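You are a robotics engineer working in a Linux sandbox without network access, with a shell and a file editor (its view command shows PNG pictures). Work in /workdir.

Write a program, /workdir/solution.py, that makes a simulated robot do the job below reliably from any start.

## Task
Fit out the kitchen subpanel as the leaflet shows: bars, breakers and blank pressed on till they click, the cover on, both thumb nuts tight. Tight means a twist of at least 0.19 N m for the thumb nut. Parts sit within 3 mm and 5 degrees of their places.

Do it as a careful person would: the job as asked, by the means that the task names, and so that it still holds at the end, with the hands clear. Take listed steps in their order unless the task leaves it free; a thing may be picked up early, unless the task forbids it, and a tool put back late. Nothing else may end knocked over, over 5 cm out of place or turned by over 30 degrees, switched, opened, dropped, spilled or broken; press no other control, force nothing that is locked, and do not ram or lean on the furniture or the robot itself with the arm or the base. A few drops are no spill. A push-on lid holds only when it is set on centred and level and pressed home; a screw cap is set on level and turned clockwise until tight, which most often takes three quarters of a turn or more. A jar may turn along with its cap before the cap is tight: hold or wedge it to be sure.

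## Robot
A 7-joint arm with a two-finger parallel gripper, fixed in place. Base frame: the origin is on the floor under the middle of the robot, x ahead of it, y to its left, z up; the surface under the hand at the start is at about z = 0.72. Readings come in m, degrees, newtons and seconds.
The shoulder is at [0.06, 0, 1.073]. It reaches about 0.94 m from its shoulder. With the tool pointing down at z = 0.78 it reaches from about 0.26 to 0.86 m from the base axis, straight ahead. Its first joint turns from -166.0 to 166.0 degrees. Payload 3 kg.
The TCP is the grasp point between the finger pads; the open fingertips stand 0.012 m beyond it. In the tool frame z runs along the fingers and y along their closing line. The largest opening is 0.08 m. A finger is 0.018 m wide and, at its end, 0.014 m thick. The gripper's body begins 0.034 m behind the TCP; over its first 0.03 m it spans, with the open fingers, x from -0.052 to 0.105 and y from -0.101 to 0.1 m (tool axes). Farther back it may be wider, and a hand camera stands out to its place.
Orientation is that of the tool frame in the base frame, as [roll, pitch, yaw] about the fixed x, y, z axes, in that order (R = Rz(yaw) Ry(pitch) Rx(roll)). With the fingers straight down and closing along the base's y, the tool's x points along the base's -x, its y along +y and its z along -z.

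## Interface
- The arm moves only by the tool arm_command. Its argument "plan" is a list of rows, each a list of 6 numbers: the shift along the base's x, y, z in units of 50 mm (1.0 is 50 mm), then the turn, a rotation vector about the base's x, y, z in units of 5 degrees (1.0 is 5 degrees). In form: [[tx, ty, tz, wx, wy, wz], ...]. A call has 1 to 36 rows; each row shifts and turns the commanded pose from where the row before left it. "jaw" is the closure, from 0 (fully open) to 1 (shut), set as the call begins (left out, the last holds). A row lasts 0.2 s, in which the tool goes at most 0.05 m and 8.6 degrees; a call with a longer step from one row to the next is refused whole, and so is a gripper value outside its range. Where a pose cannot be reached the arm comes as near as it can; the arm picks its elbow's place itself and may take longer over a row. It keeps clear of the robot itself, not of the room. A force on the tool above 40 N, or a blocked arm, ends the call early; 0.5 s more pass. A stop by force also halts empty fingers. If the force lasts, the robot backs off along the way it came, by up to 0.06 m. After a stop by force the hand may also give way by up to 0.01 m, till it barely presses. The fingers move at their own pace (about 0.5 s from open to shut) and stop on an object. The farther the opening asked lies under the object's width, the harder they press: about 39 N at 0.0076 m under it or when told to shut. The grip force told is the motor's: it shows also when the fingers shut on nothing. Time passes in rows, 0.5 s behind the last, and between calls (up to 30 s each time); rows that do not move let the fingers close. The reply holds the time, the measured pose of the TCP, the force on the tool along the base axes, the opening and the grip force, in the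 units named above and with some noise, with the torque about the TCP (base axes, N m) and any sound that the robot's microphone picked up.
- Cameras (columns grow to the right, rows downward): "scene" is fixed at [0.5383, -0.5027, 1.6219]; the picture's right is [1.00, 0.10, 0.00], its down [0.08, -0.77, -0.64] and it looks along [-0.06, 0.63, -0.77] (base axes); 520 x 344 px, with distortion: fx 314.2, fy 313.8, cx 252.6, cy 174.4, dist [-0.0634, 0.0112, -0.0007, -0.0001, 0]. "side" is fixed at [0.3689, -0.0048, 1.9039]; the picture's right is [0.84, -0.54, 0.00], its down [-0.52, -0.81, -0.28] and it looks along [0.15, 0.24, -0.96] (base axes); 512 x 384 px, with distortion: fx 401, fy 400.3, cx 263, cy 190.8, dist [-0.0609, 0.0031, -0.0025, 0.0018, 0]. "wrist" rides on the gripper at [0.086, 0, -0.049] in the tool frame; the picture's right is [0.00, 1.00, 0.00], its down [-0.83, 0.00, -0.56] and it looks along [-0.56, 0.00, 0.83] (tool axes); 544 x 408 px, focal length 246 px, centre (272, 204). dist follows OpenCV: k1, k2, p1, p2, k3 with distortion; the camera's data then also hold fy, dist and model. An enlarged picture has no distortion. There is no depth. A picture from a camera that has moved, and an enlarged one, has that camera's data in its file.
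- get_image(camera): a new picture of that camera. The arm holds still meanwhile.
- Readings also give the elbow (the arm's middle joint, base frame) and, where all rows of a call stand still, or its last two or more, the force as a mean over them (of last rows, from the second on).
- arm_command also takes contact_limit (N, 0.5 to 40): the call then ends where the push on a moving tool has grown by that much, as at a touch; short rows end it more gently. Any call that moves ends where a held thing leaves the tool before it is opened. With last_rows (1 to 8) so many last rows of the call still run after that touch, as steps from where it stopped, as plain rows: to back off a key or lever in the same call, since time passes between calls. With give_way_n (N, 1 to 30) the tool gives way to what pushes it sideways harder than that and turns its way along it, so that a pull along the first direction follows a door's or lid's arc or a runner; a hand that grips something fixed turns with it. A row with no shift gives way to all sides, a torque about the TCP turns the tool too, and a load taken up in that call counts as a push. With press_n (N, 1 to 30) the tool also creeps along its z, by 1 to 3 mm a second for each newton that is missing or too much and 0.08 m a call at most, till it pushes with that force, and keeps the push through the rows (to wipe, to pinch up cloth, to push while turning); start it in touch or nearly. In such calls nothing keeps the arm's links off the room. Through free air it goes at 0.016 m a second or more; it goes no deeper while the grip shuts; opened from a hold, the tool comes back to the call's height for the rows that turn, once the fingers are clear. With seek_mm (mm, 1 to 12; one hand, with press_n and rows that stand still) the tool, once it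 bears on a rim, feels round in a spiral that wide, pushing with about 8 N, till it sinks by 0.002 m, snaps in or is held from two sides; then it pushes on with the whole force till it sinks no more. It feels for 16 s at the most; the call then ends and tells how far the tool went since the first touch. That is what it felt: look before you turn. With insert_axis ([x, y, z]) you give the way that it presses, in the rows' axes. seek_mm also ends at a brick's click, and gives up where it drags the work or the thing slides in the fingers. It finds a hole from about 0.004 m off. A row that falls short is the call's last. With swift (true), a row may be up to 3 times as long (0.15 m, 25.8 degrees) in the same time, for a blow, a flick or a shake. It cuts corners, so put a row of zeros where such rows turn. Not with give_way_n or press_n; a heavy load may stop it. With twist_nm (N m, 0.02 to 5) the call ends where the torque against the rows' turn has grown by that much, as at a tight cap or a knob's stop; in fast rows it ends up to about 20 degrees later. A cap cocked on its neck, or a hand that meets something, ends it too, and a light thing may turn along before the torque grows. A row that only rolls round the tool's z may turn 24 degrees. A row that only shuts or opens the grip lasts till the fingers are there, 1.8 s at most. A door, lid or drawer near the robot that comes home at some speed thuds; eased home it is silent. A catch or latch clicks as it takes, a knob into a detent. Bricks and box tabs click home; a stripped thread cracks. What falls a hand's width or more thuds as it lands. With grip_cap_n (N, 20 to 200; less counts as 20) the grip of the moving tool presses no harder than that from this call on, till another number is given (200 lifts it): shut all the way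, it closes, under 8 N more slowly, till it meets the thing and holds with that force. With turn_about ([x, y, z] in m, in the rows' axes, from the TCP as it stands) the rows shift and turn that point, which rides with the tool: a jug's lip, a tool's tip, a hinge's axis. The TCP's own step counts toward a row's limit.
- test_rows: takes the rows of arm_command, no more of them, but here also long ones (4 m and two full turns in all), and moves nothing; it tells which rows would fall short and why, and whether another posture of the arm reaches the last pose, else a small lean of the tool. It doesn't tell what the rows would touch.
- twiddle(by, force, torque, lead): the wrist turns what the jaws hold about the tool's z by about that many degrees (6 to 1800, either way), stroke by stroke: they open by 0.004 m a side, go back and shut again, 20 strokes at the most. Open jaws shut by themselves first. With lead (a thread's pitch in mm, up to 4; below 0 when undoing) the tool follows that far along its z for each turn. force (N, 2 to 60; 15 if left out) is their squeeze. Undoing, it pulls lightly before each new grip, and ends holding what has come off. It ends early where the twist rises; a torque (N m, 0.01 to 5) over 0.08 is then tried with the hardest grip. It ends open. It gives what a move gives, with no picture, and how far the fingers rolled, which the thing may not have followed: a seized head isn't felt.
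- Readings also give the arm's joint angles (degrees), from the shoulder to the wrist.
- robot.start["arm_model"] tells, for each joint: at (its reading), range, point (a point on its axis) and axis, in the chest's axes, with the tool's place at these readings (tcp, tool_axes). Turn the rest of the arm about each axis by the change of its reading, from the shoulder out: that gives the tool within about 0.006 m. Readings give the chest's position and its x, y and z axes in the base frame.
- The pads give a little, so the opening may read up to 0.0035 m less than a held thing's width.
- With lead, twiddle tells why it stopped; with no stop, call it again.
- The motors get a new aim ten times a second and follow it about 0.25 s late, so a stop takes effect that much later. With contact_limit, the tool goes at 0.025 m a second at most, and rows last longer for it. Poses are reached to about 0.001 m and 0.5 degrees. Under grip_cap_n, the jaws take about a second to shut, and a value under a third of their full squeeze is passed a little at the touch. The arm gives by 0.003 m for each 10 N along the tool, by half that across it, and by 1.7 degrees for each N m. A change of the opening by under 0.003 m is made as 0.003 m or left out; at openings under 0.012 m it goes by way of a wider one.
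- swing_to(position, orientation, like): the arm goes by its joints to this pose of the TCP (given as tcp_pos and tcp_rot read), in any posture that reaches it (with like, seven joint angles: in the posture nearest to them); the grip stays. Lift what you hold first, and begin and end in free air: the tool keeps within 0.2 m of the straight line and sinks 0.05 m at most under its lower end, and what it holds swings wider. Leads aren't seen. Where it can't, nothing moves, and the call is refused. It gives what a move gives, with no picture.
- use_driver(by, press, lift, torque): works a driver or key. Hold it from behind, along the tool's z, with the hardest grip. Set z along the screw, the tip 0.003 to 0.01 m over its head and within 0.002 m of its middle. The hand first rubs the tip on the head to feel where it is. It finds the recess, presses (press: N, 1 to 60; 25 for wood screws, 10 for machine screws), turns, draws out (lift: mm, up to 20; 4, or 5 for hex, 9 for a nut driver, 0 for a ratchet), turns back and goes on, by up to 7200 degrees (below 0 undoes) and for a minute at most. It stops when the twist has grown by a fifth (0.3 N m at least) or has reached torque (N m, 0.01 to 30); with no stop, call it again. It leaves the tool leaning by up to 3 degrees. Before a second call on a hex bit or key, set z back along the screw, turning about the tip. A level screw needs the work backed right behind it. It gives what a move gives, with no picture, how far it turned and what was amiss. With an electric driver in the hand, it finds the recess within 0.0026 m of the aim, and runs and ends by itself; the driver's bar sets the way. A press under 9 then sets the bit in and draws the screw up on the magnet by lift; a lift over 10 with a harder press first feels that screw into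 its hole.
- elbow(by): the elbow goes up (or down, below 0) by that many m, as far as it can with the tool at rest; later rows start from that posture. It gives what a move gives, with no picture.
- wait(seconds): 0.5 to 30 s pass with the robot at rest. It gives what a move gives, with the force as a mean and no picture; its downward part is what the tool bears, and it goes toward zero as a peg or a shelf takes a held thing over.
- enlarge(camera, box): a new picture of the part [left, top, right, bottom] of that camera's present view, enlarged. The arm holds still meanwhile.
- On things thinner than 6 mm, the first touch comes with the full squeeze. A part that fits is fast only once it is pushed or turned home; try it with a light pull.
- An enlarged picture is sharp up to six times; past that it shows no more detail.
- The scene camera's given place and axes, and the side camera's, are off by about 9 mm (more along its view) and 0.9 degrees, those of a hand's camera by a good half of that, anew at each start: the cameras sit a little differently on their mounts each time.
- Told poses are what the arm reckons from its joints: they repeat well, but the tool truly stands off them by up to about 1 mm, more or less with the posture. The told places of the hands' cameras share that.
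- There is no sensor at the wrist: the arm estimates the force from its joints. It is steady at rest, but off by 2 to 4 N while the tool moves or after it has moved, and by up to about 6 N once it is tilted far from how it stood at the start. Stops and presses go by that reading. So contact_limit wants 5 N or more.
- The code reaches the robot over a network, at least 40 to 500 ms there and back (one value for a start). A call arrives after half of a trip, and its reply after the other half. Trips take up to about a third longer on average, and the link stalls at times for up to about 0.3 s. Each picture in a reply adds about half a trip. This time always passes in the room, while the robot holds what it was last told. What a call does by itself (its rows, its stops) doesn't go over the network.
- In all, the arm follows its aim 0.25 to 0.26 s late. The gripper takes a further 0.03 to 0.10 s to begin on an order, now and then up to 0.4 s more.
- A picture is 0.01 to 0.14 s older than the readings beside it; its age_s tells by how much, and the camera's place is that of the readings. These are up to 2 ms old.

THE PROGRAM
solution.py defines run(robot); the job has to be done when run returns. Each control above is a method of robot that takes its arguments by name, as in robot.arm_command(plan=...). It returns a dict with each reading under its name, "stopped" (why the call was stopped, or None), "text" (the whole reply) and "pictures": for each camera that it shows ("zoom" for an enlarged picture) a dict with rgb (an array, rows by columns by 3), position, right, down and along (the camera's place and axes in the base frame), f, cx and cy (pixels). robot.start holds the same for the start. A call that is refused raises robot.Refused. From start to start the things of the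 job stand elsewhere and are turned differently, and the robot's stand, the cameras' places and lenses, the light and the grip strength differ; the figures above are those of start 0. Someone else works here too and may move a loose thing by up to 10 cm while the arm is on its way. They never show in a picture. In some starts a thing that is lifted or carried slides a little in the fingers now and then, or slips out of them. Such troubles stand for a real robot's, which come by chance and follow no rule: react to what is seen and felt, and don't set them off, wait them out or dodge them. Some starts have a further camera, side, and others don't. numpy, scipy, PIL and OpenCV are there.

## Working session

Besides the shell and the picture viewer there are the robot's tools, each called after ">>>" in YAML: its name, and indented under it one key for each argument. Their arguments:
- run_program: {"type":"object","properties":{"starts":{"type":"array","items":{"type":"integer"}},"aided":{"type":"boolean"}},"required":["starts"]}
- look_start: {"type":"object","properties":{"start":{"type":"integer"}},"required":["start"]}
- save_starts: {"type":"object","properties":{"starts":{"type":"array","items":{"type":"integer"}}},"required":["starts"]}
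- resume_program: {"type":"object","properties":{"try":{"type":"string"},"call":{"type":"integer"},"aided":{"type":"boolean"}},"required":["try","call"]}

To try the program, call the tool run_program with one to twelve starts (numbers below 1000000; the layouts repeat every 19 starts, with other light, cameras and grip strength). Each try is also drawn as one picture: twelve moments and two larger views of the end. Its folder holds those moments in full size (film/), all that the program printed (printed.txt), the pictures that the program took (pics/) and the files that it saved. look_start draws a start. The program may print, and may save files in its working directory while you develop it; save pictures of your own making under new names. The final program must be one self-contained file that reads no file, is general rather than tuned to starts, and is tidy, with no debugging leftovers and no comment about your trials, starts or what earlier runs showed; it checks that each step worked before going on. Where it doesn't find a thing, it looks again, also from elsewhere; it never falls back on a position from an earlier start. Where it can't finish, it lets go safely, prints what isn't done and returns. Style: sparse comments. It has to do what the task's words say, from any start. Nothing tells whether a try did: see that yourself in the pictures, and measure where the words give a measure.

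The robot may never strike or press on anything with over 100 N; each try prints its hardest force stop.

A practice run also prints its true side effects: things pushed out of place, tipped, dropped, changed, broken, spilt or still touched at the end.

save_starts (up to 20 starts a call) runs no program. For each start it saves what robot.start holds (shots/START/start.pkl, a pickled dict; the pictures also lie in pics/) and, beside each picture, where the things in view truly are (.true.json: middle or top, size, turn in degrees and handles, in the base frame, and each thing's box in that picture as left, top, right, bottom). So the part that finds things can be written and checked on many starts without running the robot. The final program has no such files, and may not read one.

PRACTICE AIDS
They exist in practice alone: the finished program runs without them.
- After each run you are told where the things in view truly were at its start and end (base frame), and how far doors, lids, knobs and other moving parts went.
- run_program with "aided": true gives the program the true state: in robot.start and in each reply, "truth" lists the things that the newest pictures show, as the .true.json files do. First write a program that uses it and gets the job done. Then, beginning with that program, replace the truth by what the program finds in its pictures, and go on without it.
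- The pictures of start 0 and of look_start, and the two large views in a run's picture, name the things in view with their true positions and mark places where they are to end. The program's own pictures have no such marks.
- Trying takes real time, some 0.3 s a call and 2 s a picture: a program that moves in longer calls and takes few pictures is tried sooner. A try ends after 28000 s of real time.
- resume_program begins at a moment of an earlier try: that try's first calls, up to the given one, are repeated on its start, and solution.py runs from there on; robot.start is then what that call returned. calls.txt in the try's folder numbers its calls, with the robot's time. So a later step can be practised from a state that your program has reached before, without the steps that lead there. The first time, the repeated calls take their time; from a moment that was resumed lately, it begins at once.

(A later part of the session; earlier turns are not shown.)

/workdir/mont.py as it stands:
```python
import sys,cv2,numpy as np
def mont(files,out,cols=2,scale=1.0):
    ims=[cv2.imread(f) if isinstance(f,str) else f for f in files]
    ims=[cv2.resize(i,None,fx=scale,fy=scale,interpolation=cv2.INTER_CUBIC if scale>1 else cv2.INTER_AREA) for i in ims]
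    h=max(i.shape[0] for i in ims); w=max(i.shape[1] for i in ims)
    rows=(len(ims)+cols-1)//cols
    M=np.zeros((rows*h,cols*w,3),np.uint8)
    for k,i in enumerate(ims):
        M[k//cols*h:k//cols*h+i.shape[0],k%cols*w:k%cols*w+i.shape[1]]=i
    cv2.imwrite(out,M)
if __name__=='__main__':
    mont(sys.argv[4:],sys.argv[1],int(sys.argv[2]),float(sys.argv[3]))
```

```bash
cd /workdir; cat src/e_arm.py src/f_world.py
```

```text
# ---------------------------------------------------------------- the arm

OPEN, SHUT = 0.08, 0.0


class Trouble(Exception):
    """A step that did not work out."""


class Linkage:
    """The arm's joints. Postures are sought with the elbow on top."""

    def __init__(self, reading):
        model = reading['arm_model']
        chest = frame(np.array(reading['chest axes']).T, reading['chest position'])
        self.at, self.points = np.array(model['at']), apply(chest, model['point'])
        self.axes = unit(np.array(model['axis']) @ chest[:3, :3].T)
        self.tool = chest @ frame(Rotation.from_matrix(np.array(model['tool_axes']).T).as_matrix(), model['tcp'])
        self.shoulder = self.points[0]
        self.limits = np.array(model['range']) + [1.5, -1.5]
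        self.easy = self.limits + np.array([[7], [7], [110], [3], [60], [7], [14]]) * [1, -1]
        self.easy[3, 0] = 36

    def forward(self, q):
        """Tool poses, joint places and joint axes for rows of joint angles."""
        q = np.atleast_2d(q)
        T, points, axes = np.tile(np.eye(4), (len(q), 1, 1)), [], []
        for point, axis, angle in zip(self.points, self.axes, np.radians(q - self.at).T):
            points.append(T[:, :3, :3] @ point + T[:, :3, 3])
            axes.append(T[:, :3, :3] @ axis)
            K = np.cross(np.eye(3), axis)
            step = np.tile(np.eye(4), (len(q), 1, 1))
            step[:, :3, :3] += np.sin(angle)[:, None, None] * K + (1 - np.cos(angle))[:, None, None] * (K @ K)
            step[:, :3, 3] = point - step[:, :3, :3] @ point
            T = T @ step
        return T @ self.tool, np.stack(points, 1), np.stack(axes, 1)

    def solve(self, poses, start=None):
        """Joint angles for tool poses, and which they reach: well within the joints' ranges, or else from start on."""
        poses = np.reshape(poses, (-1, 4, 4))
        q = np.tile([0.0, 20, 0, 110, 0, 55, 0] if start is None else start, (len(poses), 1))
        limits = self.easy if start is None else self.limits
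        if start is None:
            q[:, 0] = heading((poses[:, :3, 3] - 0.2 * poses[:, :3, 2] - self.shoulder).T)
            q[:, 6] = wrap(q[:, 0] - heading(poses[:, :3, 1].T) + 135) - 45
        for _ in range(25):
            tool, points, axes = self.forward(q)
            turn = Rotation.from_matrix(poses[:, :3, :3] @ tool[:, :3, :3].transpose(0, 2, 1)).as_rotvec()
            error = np.c_[poses[:, :3, 3] - tool[:, :3, 3], 0.3 * turn]
            J = np.concatenate([np.cross(axes, tool[:, None, :3, 3] - points), 0.3 * axes], 2)
            J[:, 2] *= 0.5
            step = J @ np.linalg.solve(J.transpose(0, 2, 1) @ J + 2e-4 * np.eye(6), error[..., None])
            step[:, 2] *= 0.5
            q = (q + np.degrees(step[..., 0]).clip(-12, 12)).clip(*limits.T)
        return q, np.linalg.norm(error, axis=1) < 0.5 * MM

    def bearing(self, point):
        return heading(point - self.shoulder)


class Arm:
    """The robot's controls, in terms of tool poses."""

    def __init__(self, robot):
        self.robot, self.linkage, self.mount = robot, Linkage(robot.start), np.eye(4)
        self.note(robot.start)
        self.aim = self.tool
        picture = robot.start['pictures']['wrist']
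        self.camera = inv(self.tool) @ View(picture, self.tool, self.gap, self.mount).told
        self.frame_size = np.array(picture['rgb'].shape[1::-1])
        self.focal = picture['f']

    def note(self, reply):
        self.reply = reply
        self.tool = frame(Rotation.from_euler('xyz', reply['tcp_rot'], degrees=True).as_matrix(), reply['tcp_pos'])
        self.q, self.gap = np.array(reply['joint angles']), reply['finger_gap']
        self.force = np.array(reply.get('mean force', reply['wrist_force']))
        if reply['stopped']:
            self.aim = self.tool
        return reply['stopped']

    def follow(self, poses, stride=0.035, turn=7.0, rest=0, **options):
        """Goes through the poses in straight lines. Gives the reason if it is stopped."""
        rows = []
        for T in poses:
            move = T[:3, 3] - self.aim[:3, 3]
            swing = Rotation.from_matrix(T[:3, :3] @ self.aim[:3, :3].T).as_rotvec(degrees=True)
            count = int(max(np.linalg.norm(move) / stride, np.linalg.norm(swing) / turn)) + 1
            rows += [np.r_[move / 0.05 / count, swing / 5 / count].tolist()] * count
            self.aim = T
        rows += [[0.0] * 6] * rest
        for i in range(0, len(rows), 36):
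            if self.note(self.robot.arm_command(plan=rows[i:i + 36], **options)):
                break
        return self.reply['stopped']

    def swing(self, goal, posture):
        """Goes to a pose with all joints turning evenly, in stages."""
        stages = int((abs(posture - self.q) / [45, 45, 45, 60, 90, 90, 170]).max()) + 1
        path = np.linspace(self.q, posture, stages + 1)[1:]
        for q, T in zip(path, list(self.linkage.forward(path)[0][:-1]) + [goal]):
            angles = Rotation.from_matrix(T[:3, :3]).as_euler('xyz', degrees=True)
            try:
                reply = self.robot.swing_to(position=T[:3, 3].tolist(), orientation=angles.tolist(), like=q.tolist())
                self.aim = T
                self.note(reply)
            except self.robot.Refused:
                self.follow(self.linkage.forward(np.linspace(self.q, q, 12)[1:])[0])
            if self.reply['stopped']:
                break
        return self.reply['stopped']

    def hold_still(self, rows=3, **options):
        return self.note(self.robot.arm_command(plan=[[0.0] * 6] * rows, **options))

    def jaws(self, gap, **options):
        self.hold_still(3, jaw=float(np.clip(1 - gap / OPEN, 0, 1)), **options)

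    def gaze(self, target, distance, yaw, tilt=0.0, roll=0.0):
        """The tool pose from which the camera looks at target."""
        T = spin(EZ, yaw) @ spin(EY, tilt) @ spin(EX, roll) @ DOWN
        return shift(*(target - apply(T @ self.camera, [0, 0, distance]))) @ T

    def view(self, around=None):
        """A picture; enlarged to just hold the points around, if these are given."""
        zoom = 1.0
        if around is not None:
            local = apply(inv(self.tool @ self.camera @ self.mount), around)
            uv = (self.focal * local[:, :2] / local[:, 2:].clip(0.01) + self.frame_size / 2).clip(0, self.frame_size)
            zoom = min(4.0, (self.frame_size / (np.ptp(uv, axis=0) + 1)).min())
        if zoom < 1.2:
            picture = self.robot.get_image(camera='wrist')['pictures']['wrist']
        else:
            half = self.frame_size / zoom / 2
            middle = ((uv.min(0) + uv.max(0)) / 2).clip(half, self.frame_size - half)
            corners = np.r_[middle - half, middle + half].round().astype(int).tolist()
            picture = self.robot.enlarge(camera='wrist', box=corners)['pictures']['zoom']
        return View(picture, self.tool, self.gap, self.mount)


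# ---------------------------------------------------------------- what stands on the bench

class Thing:
    def __init__(self, kind, pose):
        self.kind, self.pose, self.fitted = kind, pose, False

    @property
    def centre(self):
        return apply(self.pose, self.kind.shape.centre)


class Obstacles:
    """Tells how much room the hand, a held part and the arm have."""

    def __init__(self, bodies, panel):
        self.points = np.vstack([apply(T, shape.cloud) for shape, T in bodies])
        self.tree, self.to_bench = cKDTree(self.points), inv(panel)

    def room(self, shape, T, most):
        near = self.points[self.tree.query_ball_point(apply(T, shape.centre), shape.radius + most)]
        return shape.distance(apply(inv(T), near), most)

    def overhead(self, shape, T):
        """Height over the bench, or distance from the wall if that is less."""
        corners = apply(self.to_bench @ T, shape.corners)
        return min(corners[:, 2].min(), BENCH[1, 1] - corners[:, 1].max())

    def hand_room(self, tool, gap, most):
        """The fingers may come close to the bench."""
        rooms = [self.room(shape, T, most) for shape, T in fingers(tool, gap) + [(PALM, tool)]]
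        low = min(self.overhead(shape, T) for shape, T in fingers(tool, gap))
        return min(rooms + [self.overhead(PALM, tool), most if low > MM else low - MM])

    def arm_room(self, joints):
        """For the joint places of one posture."""
        balls = np.vstack([np.linspace(joints[3], joints[4], 7), (joints[4] + joints[6]) / 2])
        local = apply(self.to_bench, balls)
        nearest = self.tree.query(balls, distance_upper_bound=0.2)[0]
        return np.min([nearest, local[:, 2], BENCH[1, 1] - local[:, 1]]) - 0.075


class Mover:
    """Knows where things are and takes the arm between them."""

    def __init__(self, robot):
        self.arm = Arm(robot)
        self.linkage = self.arm.linkage
        self.panel, self.things = None, []
        self.held, self.in_hand = None, None

    @property
    def ground(self):
        return self.panel[2, 3]

    def bodies(self, *without):
        rest = [t for t in self.things if t is not self.held and t not in without]
        return [(PANEL.bulk, self.panel)] + [(t.kind.bulk, t.pose) for t in rest]

    def obstacles(self, *without):
        return Obstacles(self.bodies(*without) + [(STAND, UPRIGHT)], self.panel)

    def is_clear(self, obstacles, tool, joints, margin):
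        if self.held:
            shape, T = self.held.kind.bulk, tool @ self.in_hand
            if min(obstacles.room(shape, T, margin), obstacles.overhead(shape, T)) < margin:
                return False
        return obstacles.hand_room(tool, self.arm.gap, margin) >= margin and obstacles.arm_room(joints) >= margin

    def over(self, T, height, start=None):
        """A reachable pose above T, with its posture."""
        out = unit((T[:3, 3] - self.linkage.shoulder) * [1, 1, 0])
        lift = max(0.0, self.ground + height - T[2, 3])
        poses = [shift(*(lift * EZ + d * lift * out)) @ T for d in (0, 0.2, -0.2, 0.45, -0.45, 0.8, -0.8)]
        postures, reached = self.linkage.solve(poses, start)
        return (poses[reached.argmax()], postures[reached.argmax()]) if reached.any() else (None, None)

    def travel(self, goal):
        """Up, across and down to goal, no higher than is needed."""
        arm, obstacles = self.arm, self.obstacles()
        for height in (0.0, 0.10, 0.13, 0.16, 0.19, 0.23, 0.28, 0.34, 0.40, 0.46):
            (start, first), (end, last) = self.over(arm.aim, height, arm.q), self.over(goal, height)
            if start is None or end is None:
                continue
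            rises = apart(start, arm.aim)[0] > MM
            path = np.linspace(first, last, int(abs(last - first).max() / 3) + 2)
            tools, joints, _ = self.linkage.forward(path)
            if all(self.is_clear(obstacles, T, j, 0.022) for T, j in zip(tools, joints)):
                stopped = rises and arm.follow([start])
                stopped = stopped or arm.swing(end, last)
                stopped = stopped or (apart(end, goal)[0] > 0.1 * MM and arm.follow([goal]))
                if stopped or apart(arm.tool, goal)[0] > 5 * MM:
                    raise Trouble(f'the arm did not arrive ({stopped})')
                return
        raise Trouble('no free way')
```

```bash
cd /workdir; cat src/g_look.py x_lib.py x_bar.py
```

```text
# ---------------------------------------------------------------- looking

class Looker(Mover):
    """Finds the panel and the parts."""

    def view(self, around=None):
        view = self.arm.view(around)
        view.maps = tone_maps(view.rgb, self.wood)
        return view

    def sweep(self, height, tilt):
        """Pictures of all that lies before the robot, taken from well above it."""
        arm, views = self.arm, []
        bearings = [-75, -45, -15, 15, 45, 75, 100]
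        for bearing in bearings[::-1] if self.linkage.bearing(arm.tool[:3, 3]) > 12 else bearings:
            T = spin(EZ, bearing) @ spin(EY, tilt) @ DOWN
            eye = self.linkage.shoulder + apply(spin(EZ, bearing), [0.42, 0, height])
            T[:3, 3] = eye - apply(T, arm.camera[:3, 3])
            arm.swing(T, self.linkage.solve(T)[0][0])
            views.append(arm.view())
        self.wood = bench_colour(np.vstack([v.rgb.reshape(-1, 3) for v in views]), 60)
        for view in views:
            view.maps = tone_maps(view.rgb, self.wood)
        return views

    def panel_views(self):
        """Close views of the panel from several sides."""
        middle, front = apply(self.panel, [0, 0, 0.03]), heading(self.panel[:3, 1])
        ways = [(-120, 0, 0), (-85, 25, 0), (-45, -8, 12), (0, 32, 0), (0, -12, 0), (45, 5, -15), (85, 25, 0), (125, 0, 0)]
        poses = [self.arm.gaze(middle, 0.25, front + yaw, tilt, roll) for yaw, tilt, roll in ways]
        views = []
        for T, reached in zip(poses, self.linkage.solve(poses)[1]):
            if reached:
                self.travel(T)
                views.append(self.view(apply(self.panel, PANEL.shape.corners)))
        return views

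    def measure_panel(self, views):
        """The row of slots repeats, so the fit is begun at several places along it."""
        guesses = [fit(views, PANEL.shape, self.panel @ shift(x=d * MM), slack(20, 5, 0.5, 5), (10, 6, 4, 3))[0]
                   for d in (0, -18, 18, -36, 36, -56, 56)]
        guesses.sort(key=lambda T: -likeness(views, PANEL, T, (), ground=T[2, 3])[0])
        told = [v.told for v in views]
        for guess in guesses:
            level = shift(*guess[:2, 3], self.ground) @ spin(EZ, heading(guess[:, 0]))
            T, agreement = calibrate(views, PANEL.shape, level)
            if agreement > 0.68:
                self.panel = T
                return True
            self.arm.mount[:] = np.eye(4)
            for view, U in zip(views, told):
                view.told = U
        return False

    def find_panel(self):
        """Finds the panel and, by it, where the camera truly sits. Gives the views taken."""
        level = 0.72
        for height, tilt in ((0.15, 12), (0.10, 24), (0.20, 2)):
            far = self.sweep(height, tilt)
            for _, self.panel in seek(far, PANEL, [], level, 2):
                if apply(inv(self.panel), self.linkage.shoulder)[1] > 0:
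                    self.panel = self.panel @ shift(y=0.04) @ spin(EZ, 180)
                near = self.panel_views()
                if len(near) > 3 and self.measure_panel(near):
                    self.measure_wood(far)
                    return far
        self.panel = None
        raise Trouble('the panel is not to be found')

    def measure_wood(self, views):
        spots = [(x, y, 0) for x in np.arange(-0.6, 0.6, 0.02) for y in np.arange(-0.18, 0.2, 0.02) if abs(x) > 0.2]
        pixels = []
        for view in views:
            uv = view.project(apply(self.panel, spots))
            column, row = uv[view.inside(uv, 2)].astype(int).T
            pixels.append(view.rgb[row, column])
        self.wood = bench_colour(np.vstack(pixels), 25)
        for view in views:
            view.maps = tone_maps(view.rgb, self.wood)

    def vantage(self, target, distance, thing=None, unlike=None):
        """A pose from which the camera sees target freely, from above if it can, or else from another side."""
        arm, obstacles, others = self.arm, self.obstacles(), self.bodies(thing)
        ways = list(itertools.product((1, 1.25, 1.6), range(0, 360, 30), (34, 22, 10, -2, -14)))
        poses = [arm.gaze(target, distance * k, yaw, tilt) for k, yaw, tilt in ways]
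        postures, reached = self.linkage.solve(poses)
        costs = np.array([60 * k - 0.7 * tilt for k, _, tilt in ways]) + 0.07 * abs(postures - arm.q).sum(1)
        eyes = np.array([apply(T, arm.camera[:3, 3]) for T in poses])
        if unlike is not None:
            costs += 60 * (unit(eyes - target) @ unit(unlike - target) > 0.93)
        joints = self.linkage.forward(postures)[1]
        marks = target[None] if thing is None else apply(thing.pose, thing.kind.shape.spots[::5])
        best, least = None, np.inf
        for i in np.argsort(costs):
            if reached[i] and costs[i] < least and self.is_clear(obstacles, poses[i], joints[i], 0.03):
                hidden = np.any([shape.hides(apply(inv(T), marks), apply(inv(T), eyes[i])) for shape, T in others], 0)
                if costs[i] + 80 * hidden.mean() < least:
                    best, least = poses[i], costs[i] + 80 * hidden.mean()
        if best is None:
            raise Trouble('no place to look from')
        return best

    def survey(self, distance, xs, ys):
        views = []
        for i, x in enumerate(xs):
            for y in ys[::-1] if i % 2 else ys:
                with contextlib.suppress(Trouble):
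                    self.travel(self.vantage(apply(self.panel, [x, y, 0.01]), distance))
                    views.append(self.view())
        return views

    def on_bench(self, place):
        spot = apply(inv(self.panel), place)[:2]
        return (spot > BENCH[0] - 0.04).all() and (spot < BENCH[1] - [-0.03, 0.05]).all()

    def lacking(self):
        return [kind for kind, count in STOCK.items() if sum(t.kind is kind for t in self.things) < count]

    def take_stock(self, views, least):
        """Adds the parts that are still lacking, as far as the views show them."""
        for kind in self.lacking():
            wanted = STOCK[kind] - sum(t.kind is kind for t in self.things)
            for _, T in seek(views, kind, self.bodies(), self.ground, wanted, self.on_bench):
                near = showing(views, apply(T, kind.shape.centre), self.bodies(), 4) or views
                score, T = polish(near, kind, T, self.bodies(), self.ground)
                if score > least:
                    self.things.append(Thing(kind, T))

    def recheck(self, view, *known):
        """Forgets the loose things that are not where the view should show them; tells whether all are."""
        gone = []
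        for thing in self.things:
            if thing.kind in STOCK and not thing.fitted and thing is not self.held and thing not in known:
                others, spots = self.bodies(thing), apply(thing.pose, thing.kind.shape.spots)
                seen = view.inside(view.project(spots), 5) & ~view.blocked(spots, others)
                if seen.mean() > (0.5 if thing.kind is COVER else 0.85):
                    ground = self.ground
                    score, T = settle([view], thing.kind, thing.pose, others, ground, (3, 1.5, 1))
                    if score < 0.42:
                        gone.append(thing)
                    elif score > 0.7 and np.linalg.norm(thing.centre - view.pose[:3, 3]) < 0.3:
                        thing.pose = T
        self.things = [t for t in self.things if t not in gone]
        if gone:
            self.take_stock([view], 0.55)
        return not gone

    def inspect(self, thing):
        """A close look at a thing and its neighbours. Tells whether it is there; if not, it is forgotten."""
        views = []
        for _ in range(3):
            unlike = views[-1].pose[:3, 3] if views else None
            self.travel(self.vantage(thing.centre, 0.3 if thing.kind is COVER else 0.2, thing, unlike))
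            views.append(self.view())
            self.recheck(views[-1], thing)
            score, T = polish(views, thing.kind, thing.pose, self.bodies(thing), self.ground)
            if score < 0.75:
                near = seek(views, thing.kind, self.bodies(thing), self.ground, 1,
                            lambda place: np.linalg.norm(place - thing.centre) < 0.3)
                for _, U in near:
                    score, T = max((score, T), polish(views, thing.kind, U, self.bodies(thing), self.ground), key=lambda f: f[0])
            moved = apart(T, thing.pose)[0] > 0.05 and len(views) == 1
            if score > 0.55:
                thing.pose = T
            if score > (0.72, 0.62, 0.56)[len(views) - 1] and not moved:
                return True
        self.things.remove(thing)
        return False

import pickle,time
np.set_printoptions(suppress=True,linewidth=160,precision=4)
def tw(T): return (untwist(T)*[1e3,1e3,1e3,57.3,57.3,57.3]).round(1)
def dump(name,views,**k):
    pickle.dump(dict(views=[dict(rgb=v.rgb.astype(np.uint8),f=v.f,middle=v.middle,told=v.told,tool=v.tool,gap=v.gap) for v in views],**k),open(name+'.pkl','wb'))
KINDS={k.name:k for k in list(STOCK)+[LEAFLET]}
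def restore(j,s):
    L=pickle.load(open(f'/workdir/lay/{s}.pkl','rb')); j.panel=L['panel']; j.arm.mount[:]=L['mount']; j.wood=L['wood']
    j.things=[Thing(KINDS[n],T) for n,T in L['things']]
def pick(j,name,i=0): return [t for t in j.things if t.kind.name.startswith(name)][i]
def run(robot):
    j=Looker(robot); restore(j,0); a=j.arm; V=[]
    def say(tag,fitit=False):
        o=''
        if fitit:
            v=a.view(apply(F,box(70,30,(0,25)).corners)); V.append(v)
            c=[fit([v],b.kind.shape,F@shift(y=dy*MM)@spin(EX,-r)@inv(F)@T0,slack(4,2,8,2),(2,1,.6)) for r in range(0,101,12) for dy in (-6,0,6)]
            U,ag=max(c,key=lambda f:f[1]); o=f"ag {ag:.2f} tilt {np.degrees(np.arccos(U[2,2])):.0f} edge {(apply(inv(F)@U,[0,low*.00775,0])*1e3).round(1)}"
        print(' ',tag,((apply(inv(F),a.tool[:3,3])+[0,0,-.012])*1e3).round(1),((apply(inv(F),a.aim[:3,3])+[0,0,-.012])*1e3).round(1),(np.array(a.reply['wrist_force'])@F[:3,:3]).round(1),o)
    b=pick(j,'neutral')
    for zc,press in ((7,1.0),(9,1.0),(11,1.0),(13,1.0),(5,.7),(9,2.0)):
        j.inspect(b); print('zc',zc,press,'tilt',np.degrees(np.arccos(b.pose[2,2])).round())
        a.jaws(SHUT)
        def tool(y,z,sgn): return F@shift(0,(y+9)*MM,(z+12)*MM)@spin(EZ,90*sgn)@DOWN
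        if b.pose[2,2]>.9:
            F=F.copy(); F[:2,3]=b.pose[:2,3]
            j.travel(tool(14,70,sgn)); a.follow([tool(14,17,sgn)]); a.follow([tool(-12,17,sgn)],stride=.003); a.follow([tool(-12,60,sgn)])
            j.things.remove(b); j.take_stock([j.view()],.5); b=pick(j,'neutral'); j.inspect(b); print('  pushed: tilt',np.degrees(np.arccos(b.pose[2,2])).round(),apply(inv(F),b.centre))
            if b.pose[2,2]>.9: b=pick(j,'ground'); j.inspect(b)
            if b.pose[2,2]>.9: break
        out=unit(-b.pose[:3,2]*[1,1,0]); low=min((-1,1),key=lambda s:apply(b.pose,[0,s*.00775,0])[2])
        o=apply(b.pose,[0,low*.00775,0]); o[2]=j.ground; T0=b.pose
        F=frame(np.c_[np.cross(out,EZ),out,EZ],o)
        sgn=min((1,-1),key=lambda s:(not j.linkage.solve(tool(0,20,s))[1][0],abs(j.linkage.solve(tool(0,20,s))[0][0][6]+45)))
        j.travel(tool(-zc,60,sgn))
        a.follow([tool(-zc,22,sgn)],rest=2); say('near')
        a.follow([tool(-zc,14.5,sgn)],stride=.002,rest=2); say('press')
        dz=apply(inv(F),a.tool[:3,3])[2]*1e3-12-15.5
        def edge(al):
            c,s=np.cos(al),np.sin(al); z=min(zc,9); y=15.5*s-z*c-(zc-z); h=15.5*c+z*s
            if zc>9 and al>0:
                al0=np.arcsin(min(1,1.95/(zc-9)))
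                if al>al0:
                    z=9+(zc-9)*np.cos(al0); y,h=13.55*s-z*c,13.55*c+z*s
            return y,h
        for a0,a1 in ((0,30),(30,50),(50,72)):
            pts=[tool(edge(al)[0],edge(al)[1]+dz-press*min(1,1.6-al),sgn) for al in np.radians(np.linspace(a0,a1,6)[1:])]
            a.follow(pts,rest=2); say(f'arc{a1}',True)
        a.follow([shift(*(out*.004))@a.aim,raised(shift(*(out*.004))@a.aim,.06)],stride=.01); say('end',True)
        j.things.remove(b); n=b.kind.name; j.take_stock([j.view()],.5); b=pick(j,n)
        dump('bar',V)
```

```bash
cd /workdir; cat src/c_fit.py src/d_seek.py
```

```text
# ---------------------------------------------------------------- pictures

class View:
    """A picture of the wrist camera. The mount's correction is shared by all views."""

    def __init__(self, picture, tool, gap, mount):
        self.rgb = np.asarray(picture['rgb'], np.float32)
        self.smooth = cv2.GaussianBlur(np.sqrt(self.rgb + 8) * 16, (0, 0), 0.8)
        self.f, self.middle = picture['f'], np.array([picture['cx'], picture['cy']]) - 0.5
        axes = np.c_[picture['right'], picture['down'], picture['along']]
        self.told = frame(Rotation.from_matrix(axes).as_matrix(), picture['position'])
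        self.tool, self.gap, self.mount = tool, gap, mount
        self.size = np.array(self.rgb.shape[1::-1])
        self.maps = None

    @property
    def pose(self):
        return self.told @ self.mount

    def pixels(self, local):
        return self.f * local[..., :2] / local[..., 2:].clip(1e-3) + self.middle

    def project(self, points):
        return self.pixels(apply(inv(self.pose), points))

    def inside(self, uv, margin=0):
        return ((uv > margin) & (uv < self.size - 1 - margin)).all(-1)

    def on_plane(self, uv, z):
        pose = self.pose
        rays = np.c_[(np.atleast_2d(uv) - self.middle) / self.f, np.ones(np.size(uv) // 2)] @ pose[:3, :3].T
        return pose[:3, 3] + rays * ((z - pose[2, 3]) / rays[:, 2:].clip(None, -1e-3))

    def blocked(self, points, others):
        """Which of the points lie behind the fingers or behind one of others, given as (shape, pose)."""
        eye = self.pose[:3, 3]
        hidden = np.zeros(len(points), bool)
        if len(points):
            rays = unit(points - eye)
            for shape, T in list(others) + fingers(self.tool, self.gap):
                to = apply(T, shape.centre) - eye
                near = np.linalg.norm(np.cross(rays, to), axis=1) < shape.radius + 2 * MM
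                if near.any():
                    back = inv(T)
                    hidden[near] |= shape.hides(apply(back, points[near]), apply(back, eye), 0.8 * MM)
        return hidden


def sample(image, uv):
    flat = uv.reshape(-1, uv.shape[-2], 2).astype(np.float32)
    out = cv2.remap(image, flat, None, cv2.INTER_LINEAR, borderMode=cv2.BORDER_REPLICATE)
    return out.reshape(uv.shape[:-1] + image.shape[2:])


class Edges:
    """The edges of a shape that one view shows, and where they are found in it."""

    def __init__(self, view, shape, T, others):
        self.view, self.shape = view, shape
        index = shape.outline(apply(inv(T), view.pose[:3, 3]))
        world = apply(T, shape.points[index])
        keep = view.inside(view.project(world), 4)
        keep[keep] = ~view.blocked(world[keep], others)
        self.index = index[keep]

    def search(self, T, reach):
        """Looks across each edge, as far as reach (m), for the strongest step."""
        view = self.view
        M = inv(view.pose) @ T
        local = apply(M, self.shape.points[self.index])
        uv = view.pixels(local)
        along = view.pixels(local + self.shape.tangents[self.index] @ M[:3, :3].T * 1e-4) - uv
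        self.scale = view.f / local[:, 2]
        lengthwise = np.linalg.norm(along, axis=1) / (1e-4 * self.scale)
        along = unit(along + 1e-12)
        self.normal = along[:, ::-1] * [1, -1]
        pixels = max(reach * np.median(self.scale), 1.5)
        steps = np.arange(-np.ceil(pixels) - 2, np.ceil(pixels) + 3)
        grid = uv[:, None] + steps[:, None] * self.normal[:, None]
        profile = sum(sample(view.smooth, grid + k * along[:, None]) for k in (-1.5, 0, 1.5)) / 3
        slope = np.linalg.norm(profile[:, 2:] - profile[:, :-2], axis=2) / 2
        mid = slope[:, 1:-1]
        peaks = (mid >= slope[:, :-2]) & (mid > slope[:, 2:])
        merit = peaks * np.sqrt(mid) * np.exp(-0.5 * (steps[2:-2] / (0.7 * pixels)) ** 2)
        k, rows = merit.argmax(1) + 1, np.arange(len(uv))
        a, b, c = slope[rows, k - 1], slope[rows, k], slope[rows, k + 1]
        offset = steps[k + 1] + (0.5 * (a - c) / np.minimum(a - 2 * b + c, -1e-6)).clip(-0.5, 0.5)
        self.found = uv + offset[:, None] * self.normal
        self.weight = (merit.max(1) > 0) * (lengthwise > 0.25) * ((b - 1.5) / 8).clip(0, 1)
        self.sigma = max(0.3 * pixels, 0.5)

    def equations(self, T):
        """Misfits (pixels) and their rates by a twist of the shape and by one of the camera."""
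        M = inv(self.view.pose) @ T
        points = self.shape.points[self.index]
        local = apply(M, points)
        misfit = ((self.found - self.view.pixels(local)) * self.normal).sum(1)
        pull = np.c_[self.normal, -(self.normal * local[:, :2]).sum(1) / local[:, 2]] * (self.view.f / local[:, 2:])
        own = pull @ M[:3, :3]
        weight = self.weight / (1 + (misfit / self.sigma) ** 2) ** 2 / self.sigma ** 2
        return misfit, weight, np.c_[own, np.cross(points, own)], -np.c_[pull, np.cross(local, pull)]

    def agreement(self, T):
        """Per point, how well an edge of the picture lies on the model's."""
        misfit = self.equations(T)[0]
        return (self.weight > 0.1) * (abs(misfit) < np.maximum(0.9, 0.45 * MM * self.scale))


def slack(xy, z, tilt, yaw):
    """How far (mm, degrees) a pose may be off along and about the base's axes."""
    return np.r_[np.array([xy, xy, z]) * MM, np.radians([tilt, tilt, yaw])]


def fit(views, shape, T, loose, reaches=(4, 2, 1, 0.6), others=(), axes=np.eye(3)):
    """Moves the shape onto the edges in the views. Gives the pose and the share of edge points that agree."""
    start, edges = T, []
    basis = np.kron(np.eye(2), axes.T @ T[:3, :3])
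    prior = basis.T @ np.diag(loose ** -2.0) @ basis * 20
    for reach in reaches:
        edges = [e for e in (Edges(v, shape, T, others) for v in views) if len(e.index) > 8]
        for _ in range(2):
            for e in edges:
                e.search(T, reach * MM)
            for _ in range(2):
                H, g = prior.copy(), -prior @ untwist(inv(start) @ T)
                for e in edges:
                    misfit, weight, J, _ = e.equations(T)
                    H += J.T @ (J * weight[:, None])
                    g += J.T @ (weight * misfit)
                T = T @ twist(np.linalg.solve(H, g))
    return T, np.concatenate([e.agreement(T) for e in edges]).mean() if edges else 0.0


def calibrate(views, shape, T):
    """Fits the camera's mount and a fixed shape's pose together; each view may be off a little besides."""
    mount, start, told = views[0].mount, T, [v.told for v in views]
    sizes = [slack(30, 1, 0.01, 10), slack(8, 8, 0.5, 0.5)] + [slack(0.1, 0.1, 0.015, 0.015)] * len(views)
    prior = np.diag(np.concatenate(sizes) ** -2.0)
    for reach in (18, 14, 10, 7, 5, 3, 2, 1.2, 0.8, 0.6):
        edges = [Edges(v, shape, T, ()) for v in views]
        for _ in range(4):
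            off = [inv(start) @ T, mount] + [inv(U) @ v.told for U, v in zip(told, views)]
            H, g = prior.copy(), -prior @ np.concatenate([untwist(U) for U in off])
            for i, e in enumerate(edges):
                if len(e.index) > 8:
                    e.search(T, reach * MM)
                    misfit, weight, J, C = e.equations(T)
                    A = np.zeros((len(misfit), len(g)))
                    A[:, :12], A[:, 12 + 6 * i:18 + 6 * i] = np.c_[J, C], C
                    H += A.T @ (A * weight[:, None])
                    g += A.T @ (weight * misfit)
            steps = [twist(v) for v in np.linalg.solve(H, g).reshape(-1, 6)]
            T, mount[:] = T @ steps[0], mount @ steps[1]
            for view, step in zip(views, steps[2:]):
                view.told = view.told @ step
    return T, np.concatenate([e.agreement(T) for e in edges if len(e.index) > 8]).mean()


# ---------------------------------------------------------------- finding things by their tones

def ramp(v, zero, one):
    return ((v - zero) / (one - zero)).clip(0, 1)


def bench_colour(pixels, percentile):
    """The colour of the bench top among the pixels, to undo the camera's cast and brightness."""
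    r, g, b = pixels.T
    warmth = (r - b) / (r + 1)
    woody = (r > g) & (g > b) & (r > 70) & (warmth < 0.6)
    return np.median(pixels[woody & (warmth > np.percentile(warmth[woody], percentile))], 0)


def tone_maps(rgb, wood):
    """Per pixel, how much it looks like each tone."""
    rgb = cv2.GaussianBlur(rgb, (0, 0), 0.6)
    gain = np.float32([1.0, 0.83, 0.62] / wood)
    glare = ramp(rgb.max(2, keepdims=True), 235, 255)
    hue, sat, val = cv2.split(cv2.cvtColor(rgb * (gain * (1 - glare) + gain.mean() * glare), cv2.COLOR_RGB2HSV))

    def band(centre, full, none):
        return ramp(abs(wrap(hue - centre)), none, full)

    lit = ramp(val, 0.15, 0.28)
    maps = {
        WOOD: band(33, 9, 18) * ramp(sat, 0.16, 0.26) * ramp(sat, 0.62, 0.52) * ramp(val, 0.3, 0.5),
        DARK: np.maximum(ramp(val, 0.62, 0.42) * ramp(sat, 0.42, 0.26), ramp(val, 0.26, 0.16)),
        RED: band(0, 9, 17) * ramp(sat, 0.35, 0.55) * lit,
        BLUE: band(220, 20, 35) * ramp(sat, 0.25, 0.42) * lit,
        GREEN: band(128, 30, 50) * ramp(sat, 0.2, 0.35) * lit,
        YELLOW: band(50, 8, 15) * ramp(sat, 0.42, 0.58) * ramp(val, 0.3, 0.5),
        COPPER: band(20, 7, 14) * ramp(sat, 0.44, 0.58) * lit,
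        BRASS: np.maximum(band(42, 11, 19) * ramp(sat, 0.52, 0.66) * lit,
                          band(54, 10, 16) * ramp(sat, 0.06, 0.15) * ramp(val, 1.1, 1.25)),
        WHITE: ramp(sat, 0.24, 0.14) * ramp(val, 0.75, 1.0),
        GREY: ramp(sat, 0.24, 0.14) * ramp(val, 0.3, 0.45)}
    maps[DULL] = np.maximum(maps[DARK], maps[GREY])
    return np.dstack([maps[tone] for tone in range(len(maps))])


def look_up(view, points, tones):
    uv = view.project(points)
    column, row = np.moveaxis(uv.round().astype(int).clip(0, view.size - 1), -1, 0)
    return view.maps[row, column, tones], view.inside(uv)


def likeness(views, kind, T, others, offsets=np.zeros((1, 3)), ground=None):
    """How well the tones in the views fit a part at T, for each offset. Bare bench should show round it."""
    shape = kind.shape
    points, tones = shape.spots, shape.tones
    if ground is not None:
        corners = apply(T, shape.corners)
        ring = np.linspace(0, 2 * np.pi, 24, endpoint=False)
        out = np.c_[np.cos(ring), np.sin(ring), np.zeros(24)]
        outer = corners[(corners @ out.T).argmax(0)]
        halo = np.vstack([outer, (outer + np.roll(outer, 1, 0)) / 2]) + np.vstack([out, out]) * (4 * MM + 0.06 * shape.radius)
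        halo[:, 2] = ground
        points, tones = np.vstack([points, apply(inv(T), halo)]), np.r_[tones, np.full(48, WOOD)]
    world = apply(T, points)
    groups = np.unique(tones)
    total, count = np.zeros((len(offsets), len(groups))), np.zeros((len(offsets), len(groups)))
    for view in views:
        eye = apply(inv(T), view.pose[:3, 3])
        facing = np.ones(len(points))
        facing[:len(shape.spots)] = (unit(eye - shape.spots) * shape.normals).sum(1)
        index = np.flatnonzero(facing > 0.15)
        index = index[~shape.hides(points[index], eye, -0.05 * MM)]
        index = index[~view.blocked(world[index], others)]
        value, inside = look_up(view, world[index] + offsets[:, None], tones[index])
        member = (tones[index, None] == groups) * facing[index, None]
        total += (value * inside) @ member
        count += inside @ member
    weight = np.where(groups == WOOD, 0.6, 1.0)
    return (total / (count + 1.5)) @ weight / weight.sum()


def anchors(view, kind, others, ground):
    """Places at which the view shows much of the kind's tone, with their strength."""
    scale = view.f / max(view.pose[2, 3] - ground, 0.05)
    sigma = kind.blur * scale
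    shrink = max(1.0, sigma / 2)
    tone = cv2.resize(view.maps[..., kind.tone], None, fx=1 / shrink, fy=1 / shrink, interpolation=cv2.INTER_AREA)
    near, far = (cv2.GaussianBlur(tone, (0, 0), k * sigma / shrink, borderType=cv2.BORDER_REPLICATE) for k in (1, 4))
    tone = near - far if kind.tone in (GREY, DARK) else near
    floor = 0.03 if kind is PANEL else 0.2
    rows, columns = np.nonzero((tone >= cv2.dilate(tone, np.ones((7, 7)))) & (tone > floor))
    height = np.median(kind.shape.spots[kind.shape.tones == kind.tone, 2])
    places = view.on_plane((np.c_[columns, rows] + 0.5) * shrink - 0.5, ground + (height if len(kind.rests) == 1 else 0.02))
    free = ~view.blocked(places, others)
    return list(zip(tone[rows, columns][free], [view] * free.sum(), places[free]))


def settle(views, kind, T, others, ground, reaches):
    """Fits a part that rests on a level surface; gives how well it fits (0 to 1) and its pose."""
    T, agreement = fit(views, kind.shape, T, slack(10, 1, 0.3, 10), reaches, others)
    return 0.65 * likeness(views, kind, T, others, ground=ground)[0] + 0.35 * agreement, T


def showing(views, place, others, count):
    """The views that show a place largest."""
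    place = np.array([place])
    good = [v for v in views if v.inside(v.project(place), 10)[0] and not v.blocked(place + [0, 0, 0.01], others)[0]]
    return sorted(good, key=lambda v: np.linalg.norm(place - v.pose[:3, 3]) ** 2 / v.f)[:count]


def poses_near(views, kind, place, others, ground):
    """The best poses of a part whose tone shows at place."""
    shape = kind.shape
    stride = shape.radius / 14 if shape.radius > 0.1 else 4 * MM
    steps = np.arange(-4, 5) * stride
    offsets = np.array([(x, y, 0) for x in steps for y in steps])
    coloured = shape.spots[shape.tones == kind.tone]
    hubs = [coloured[coloured[:, 1] > 0].mean(0) if kind is COVER else coloured.mean(0)]
    period = 360 if kind is COVER else kind.period
    trials = []
    for rest, yaw, hub in itertools.product(kind.rests, np.arange(0, period, 6 if shape.radius > 0.1 else 12), hubs):
        T = raised(spin(EZ, yaw) @ rest, ground)
        T[:2, 3] += place[:2] - apply(T, hub)[:2]
        scores = likeness(views[:2], kind, T, others, offsets, ground)
        trials.append((scores.max(), shift(*offsets[scores.argmax()]) @ T))
    trials.sort(key=lambda trial: -trial[0])
    chosen = []
    for score, T in trials:
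        if score > max(0.35, trials[0][0] - 0.12) and len(chosen) < 4 and all(apart(T, U)[1] > 20 for U in chosen):
            chosen.append(T)
    reaches = (16, 10, 6, 4, 2, 1) if shape.radius > 0.1 else (5, 3, 2, 1)
    return [settle(views, kind, T, others, ground, reaches) for T in chosen]


def toggle_shows(views, kind, T):
    """How dark the views are where the toggle of a breaker at T would be."""
    toggle, values = kind.shape.solids[2], []
    spots = [(p, n) for p, n in toggle.surface(1.5 * MM) if p[2] > 0.062]
    points, normals = np.array(spots).transpose(1, 0, 2)
    for view in views:
        facing = (unit(apply(inv(T), view.pose[:3, 3]) - points) * normals).sum(1) > 0.2
        world = apply(T, points[facing])
        value, inside = look_up(view, world[~view.blocked(world, [(kind.shape, T)])], DARK)
        values += list(value[inside])
    return np.sum(values) / (len(values) + 2)


def polish(views, kind, T, others, ground):
    """Refits a part, minding that a bar looks alike along its length and a breaker from both ends."""
    guesses = [T @ shift(x=d * MM) for d in (0, -5, 5, -11, 11, -17, 17, -23, 23)] if kind in BARS else [T]
    reaches = (10, 6, 4, 2, 1, 0.6) if kind is COVER else (4, 2.5, 1.5, 1, 0.6)
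    score, T = max((settle(views, kind, U, others, ground, reaches) for U in guesses), key=lambda f: f[0])
    if kind in BREAKERS:
        turned = settle(views, kind, T @ spin(EZ, 180), others, ground, (1.5, 1, 0.6))
        return max((score, T), turned, key=lambda f: f[0] + 0.5 * toggle_shows(views, kind, f[1]))
    return score, T


def overlaps(kind, T, others):
    inner = apply(T, kind.shape.centre + 0.7 * (kind.shape.spots - kind.shape.centre))
    return any((shape.depth(apply(inv(U), inner)) < 0).mean() > 0.05 for shape, U in others)


def seek(views, kind, others, ground, wanted=1, allowed=lambda place: True):
    """Up to wanted parts of a kind in the views, as (score, pose), best first."""
    leads = [a for v in views for a in anchors(v, kind, others, ground) if allowed(a[2])]
    places = np.array([place for _, _, place in leads]).reshape(-1, 3)
    reach = max(0.015, kind.shape.radius / 3)
    strengths = np.array([strength for strength, _, _ in leads])
    support = [strength + 0.3 * np.sqrt(strengths[np.linalg.norm(places - place, axis=1) < reach].sum())
               for strength, _, place in leads]
    tried, found = [], []
    for i in np.argsort(support)[::-1]:
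        _, view, place = leads[i]
        if len(tried) < 5 + 4 * wanted and all(np.linalg.norm(place - p) > reach for p in tried):
            tried.append(place)
            best = [view] + [v for v in showing(views, place, others, 3) if v is not view][:2]
            for _, T in poses_near(best, kind, place, others, ground):
                if not overlaps(kind, T, others):
                    found.append(settle(showing(views, apply(T, kind.shape.centre), others, 6) or best, kind, T, others, ground, (2, 1)))
    chosen = []
    for score, T in sorted(found, key=lambda f: -f[0]):
        if score > 0.4 and not overlaps(kind, T, [(kind.shape, U) for _, U in chosen]):
            chosen.append((score, T))
    return chosen[:wanted]


def find_leaflet(views, panel, others):
    """The leaflet stands behind the panel and roughly faces the way it does."""
    grid = np.array([(x, y, 0) for x in np.arange(-0.42, 0.43, 0.02) for y in np.arange(0.12, 0.42, 0.012)])
    offsets, trials = grid @ panel[:3, :3].T, []
    for yaw in range(-45, 46, 5):
        T = panel @ spin(EZ, yaw)
        scores = likeness(views, LEAFLET, T, (), offsets, panel[2, 3])
        trials.append((scores.max(), shift(*offsets[scores.argmax()]) @ T))
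    best = max(trials, key=lambda trial: trial[0])[1]
    fits = [settle(views, LEAFLET, best @ shift(x=d), others, panel[2, 3], (24, 16, 10, 6, 4, 2))
            for d in np.arange(-0.16, 0.17, 0.04)]
    return max(fits, key=lambda f: f[0])
```

```bash
cd /workdir; cat devvis.py showv.py; cat runs/013_start0/printed.txt | head -30; ls runs
```

```text
for f in sorted(__import__('glob').glob('/workdir/src/[a-y]_*.py')): exec(compile(open(f).read(),f,'exec'))
import pickle,glob,json,time
from mont import mont
def load(run,mount=None):
    mount=np.eye(4) if mount is None else mount
    return [View(l['pic'],frame(Rotation.from_euler('xyz',l['tcp_rot'],degrees=True).as_matrix(),l['tcp_pos']),l['gap'],mount) for l in pickle.load(open(f'runs/{run}/log.pkl','rb'))]
def startview(s):
    d=pickle.load(open(f'shots/{s}/start.pkl','rb')); return View(d['pictures']['wrist'],frame(Rotation.from_euler('xyz',d['tcp_rot'],degrees=True).as_matrix(),d['tcp_pos']),0.08,np.eye(4))
PAL=np.array([[90,70,40],[0,0,0],[255,0,0],[0,80,255],[0,220,0],[255,255,0],[255,120,0],[255,0,255],[255,255,255],[140,140,140]],np.uint8)
def tonepic(v):
    m=v.maps[...,:10]*[.8,1,1,1,1,1.02,1,1,1.05,.9]; o=PAL[m.argmax(2)]; o[m.max(2)<0.4]=(0,160,160); return o[:,:,::-1].copy()
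def draw(v,items,s=2):
    im=cv2.resize(v.rgb.astype(np.uint8)[:,:,::-1],None,fx=s,fy=s,interpolation=cv2.INTER_CUBIC)
    for sh,T in items:
        e=Edges(v,sh,T,[])
        if len(e.index)<3: continue
        for p in v.project(apply(T,sh.points[e.index])): cv2.circle(im,tuple(((p+0.5)*s*8-4).astype(int)),5,(255,255,0),-1,cv2.LINE_AA,3)
    return im
def tw(T): return (untwist(T)*[1e3,1e3,1e3,57.3,57.3,57.3]).round(2)
np.set_printoptions(suppress=True,linewidth=160,precision=4)
def mkview(d,mount):
    v=View.__new__(View); v.rgb=d['rgb'].astype(np.float32); v.smooth=cv2.GaussianBlur(np.sqrt(v.rgb+8)*16,(0,0),0.8)
    v.f,v.middle,v.told,v.tool,v.gap=d['f'],d['middle'],d['told'],d['tool'],d['gap']; v.mount=mount; v.size=np.array(v.rgb.shape[1::-1]); v.maps=None; return v
def survey(path):
    d=pickle.load(open(path,'rb')); V=[mkview(x,d['mount']) for x in d['views']]
    for v in V: v.maps=tone_maps(v.rgb,d['wood'])
    return V,d
def bgr(v): return v.rgb.astype(np.uint8)[:,:,::-1].copy()
class Fake:
    class Refused(Exception): pass
    def __init__(s,n):
        s.start=pickle.load(open(f'/workdir/shots/{n%19}/start.pkl','rb')); s.L=Linkage(s.start); s.q=np.array(s.start['joint angles']); s.T=s.L.forward(s.q)[0][0]; s.gap=0.08; s.n=0
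    def reply(s):
        s.n+=1
        return {'stopped':None,'text':'','t':0,'tcp_pos':s.T[:3,3].tolist(),'tcp_rot':Rotation.from_matrix(s.T[:3,:3]).as_euler('xyz',degrees=True).tolist(),'joint angles':s.q.tolist(),'finger_gap':s.gap,'wrist_force':[0,0,0],'wrist_torque':[0,0,0],'grip_force':0}
    def swing_to(s,position,orientation,like):
        s.T=frame(Rotation.from_euler('xyz',orientation,degrees=True).as_matrix(),position); s.q=np.array(like); return s.reply()
    def arm_command(s,plan,jaw=None,**k):
        for r in plan:
            r=np.array(r); s.T=frame(Rotation.from_rotvec(r[3:]*5,degrees=True).as_matrix()@s.T[:3,:3],s.T[:3,3]+r[:3]*0.05)
        s.q=s.L.solve(s.T)[0][0]
        if jaw is not None: s.gap=0.08*(1-jaw)
        return s.reply()
def picviews(run,mount):
    V=[]
    for f in sorted(glob.glob(f'runs/{run}/pics/*.json')):
        if 'true' in f or 'scene' in f or 'side' in f or '/000_' in f: continue
        c=json.load(open(f)); c['rgb']=cv2.imread(f[:-4]+'png')[:,:,::-1]; v=View(c,np.eye(4),0.08,mount); V.append(v)
    cam=Arm(Fake(0)).camera
    for v in V: v.tool=v.told@inv(cam)
    return V
SURV={s:glob.glob(f'/workdir/runs/*_start{s}/survey.pkl') for s in range(19)}
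SURV={s:sorted(f)[-1] for s,f in SURV.items() if f}
def truth(s):
    seen={}
    for c in ['side','scene','wrist']:
        for t in json.load(open(f'/workdir/shots/{s%19}/pics/000_{c}.true.json'))['things']: seen[(t['name'],tuple(t['centre']))]=t
    return list(seen.values())
def bench_wood(V,panel):
    pts=apply(panel,[(x,y,0) for x in np.arange(-.6,.6,.02) for y in np.arange(-.18,.2,.02) if abs(x)>.2]); px=[]
    for v in V:
        uv=v.project(pts); ok=v.inside(uv,2); px.append(v.rgb[uv[ok,1].astype(int),uv[ok,0].astype(int)])
    px=np.vstack(px); r,g,b=px.T; w=(r-b)/(r+1); return np.median(px[(r>g)&(g>b)&(r>70)&(w<.6)&(w>np.median(w)*.8)],0)
exec(open('/workdir/devvis.py').read())
import sys
d=pickle.load(open(sys.argv[1],'rb')); idx=eval(sys.argv[4]) if len(sys.argv)>4 else range(len(d['views']))
ims=[]
for i in idx:
    im=d['views'][i]['rgb'][:,:,::-1].copy(); cv2.putText(im,f"{i} {d.get('tags',{}).get(i,'')}",(3,22),0,0.8,(0,255,255),2); ims.append(im)
mont(ims,'v/a.png',int(sys.argv[2]),float(sys.argv[3])); print('ok',len(d['views']))
zc 7 1.0 tilt 100.0
  near [ 0.3  2.1 22. ] [ 0.  2. 22.] [-0.2  0.3 -0.7] 
  press [ 0.1  2.3 17.1] [ 0.   2.  14.5] [0.5 3.1 5.3] 
  arc30 [ 0.  10.7 17.4] [-0.  10.7 17.5] [-0.1  0.2 -1.1] ag 0.93 tilt 100 edge [0.3 0.3 0.2]
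  arc50 [-0.4 16.  16.1] [ 0.  16.4 16.2] [ 0.2  0.2 -0.2] ag 0.96 tilt 100 edge [0.1 0.2 0.3]
  arc72 [-0.3 21.6 12.4] [ 0.  21.6 12.7] [ 0.9  0.2 -0.4] ag 0.90 tilt 99 edge [ 0.2 -0.2  0.1]
  end [-0.1 25.7 72.8] [-0.  25.6 72.7] [-1.1 -0.5  0.1] ag 0.98 tilt 100 edge [0.2 0.2 0.4]
zc 9 1.0 tilt 100.0
  near [-0.1 -0.2 21.9] [ 0.  0. 22.] [-0.5 -2.2 -0.4] 
  press [-0.2 -0.5 17.4] [ 0.   0.  14.5] [0.2 0.1 6. ] 
  arc30 [-0.2  8.8 18.6] [ 0.   9.  18.8] [-0.6 -1.7  0.2] ag 0.92 tilt 100 edge [-0.6  1.1  0.3]
  arc50 [-0.3 14.5 18.3] [ 0.  15.1 18. ] [-0.4 -2.3  0.5] ag 0.92 tilt 100 edge [-0.4  0.6  0.3]
  arc72 [ 0.3 20.6 14.8] [ 0.  21.  14.9] [-0.3 -1.6  1.2] ag 0.96 tilt 99 edge [-0.3  0.5  0.2]
  end [ 0.4 24.7 75. ] [ 0.  25.  74.9] [-0.7 -0.8 -0.5] ag 0.97 tilt 100 edge [-0.6  0.7  0.3]
zc 11 1.0 tilt 100.0
  near [ 0.2 -2.  22.1] [ 0. -2. 22.] [-0.3 -0.1 -0.5] 
  press [ 0.3 -2.6 17.2] [ 0.  -2.  14.5] [-0.1  1.6  5.7] 
  arc30 [-0.2  7.2 18.7] [ 0.   7.  18.6] [-0.7 -1.1 -0.1] ag 0.87 tilt 100 edge [0.1 0.6 0.4]
  arc50 [-0.2 13.  17.9] [ 0.  13.1 17.8] [-1.2 -1.6 -0.2] ag 0.55 tilt 99 edge [0.2 0.3 1.2]
  arc72 [ 0.  18.9 14.8] [ 0.  19.  14.7] [-0.9 -1.2 -0.6] ag 0.65 tilt 99 edge [0.4 0.  1.1]
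  end [ 0.6 22.5 75.1] [ 0.  23.  74.7] [-0.5  0.  -0.3] ag 0.97 tilt 100 edge [0.1 0.5 0.3]
zc 13 1.0 tilt 100.0
  near [ 0. -4. 22.] [ 0. -4. 22.] [-1.2 -0.5  1.1] 
  press [-0.3 -4.9 17.2] [ 0.  -4.  14.5] [-0.5  1.2  6.1] 
  arc30 [-0.   4.9 18.5] [ 0.   5.  18.7] [-1.  -1.6  1.3] ag 0.87 tilt 99 edge [-0.2  0.5  0.3]
  arc50 [ 0.1 11.7 19.1] [ 0.  11.3 19.2] [-0.7 -0.9  1.3] ag 0.94 tilt 100 edge [-0.6  0.2  0.5]
  arc72 [-0.6 18.4 17.4] [ 0.  18.  17.4] [-0.3 -0.5  0.9] ag 0.62 tilt 87 edge [-0.1 -1.1  1.1]
  end [-1.3 22.7 77.2] [ 0.  22.  77.4] [-0.5  0.1 -0.6] ag 0.95 tilt 100 edge [-0.2  0.1  0.2]
zc 5 0.7 tilt 100.0
  near [ 0.1  4.1 22.6] [ 0.  4. 22.] [-0.6 -1.2 -0.2] 
002_start1
003_start0
004_start0
005_start0
006_start0
007_start10
007_start17
007_start3
007_start7
008_start0
009_start0
009_start1
009_start2
009_start3
010_start10
010_start3
010_start4
010_start5
010_start6
010_start7
010_start8
010_start9
011_start11
011_start12
011_start13
011_start14
011_start15
011_start16
011_start17
011_start18
012_start0
013_start0
```

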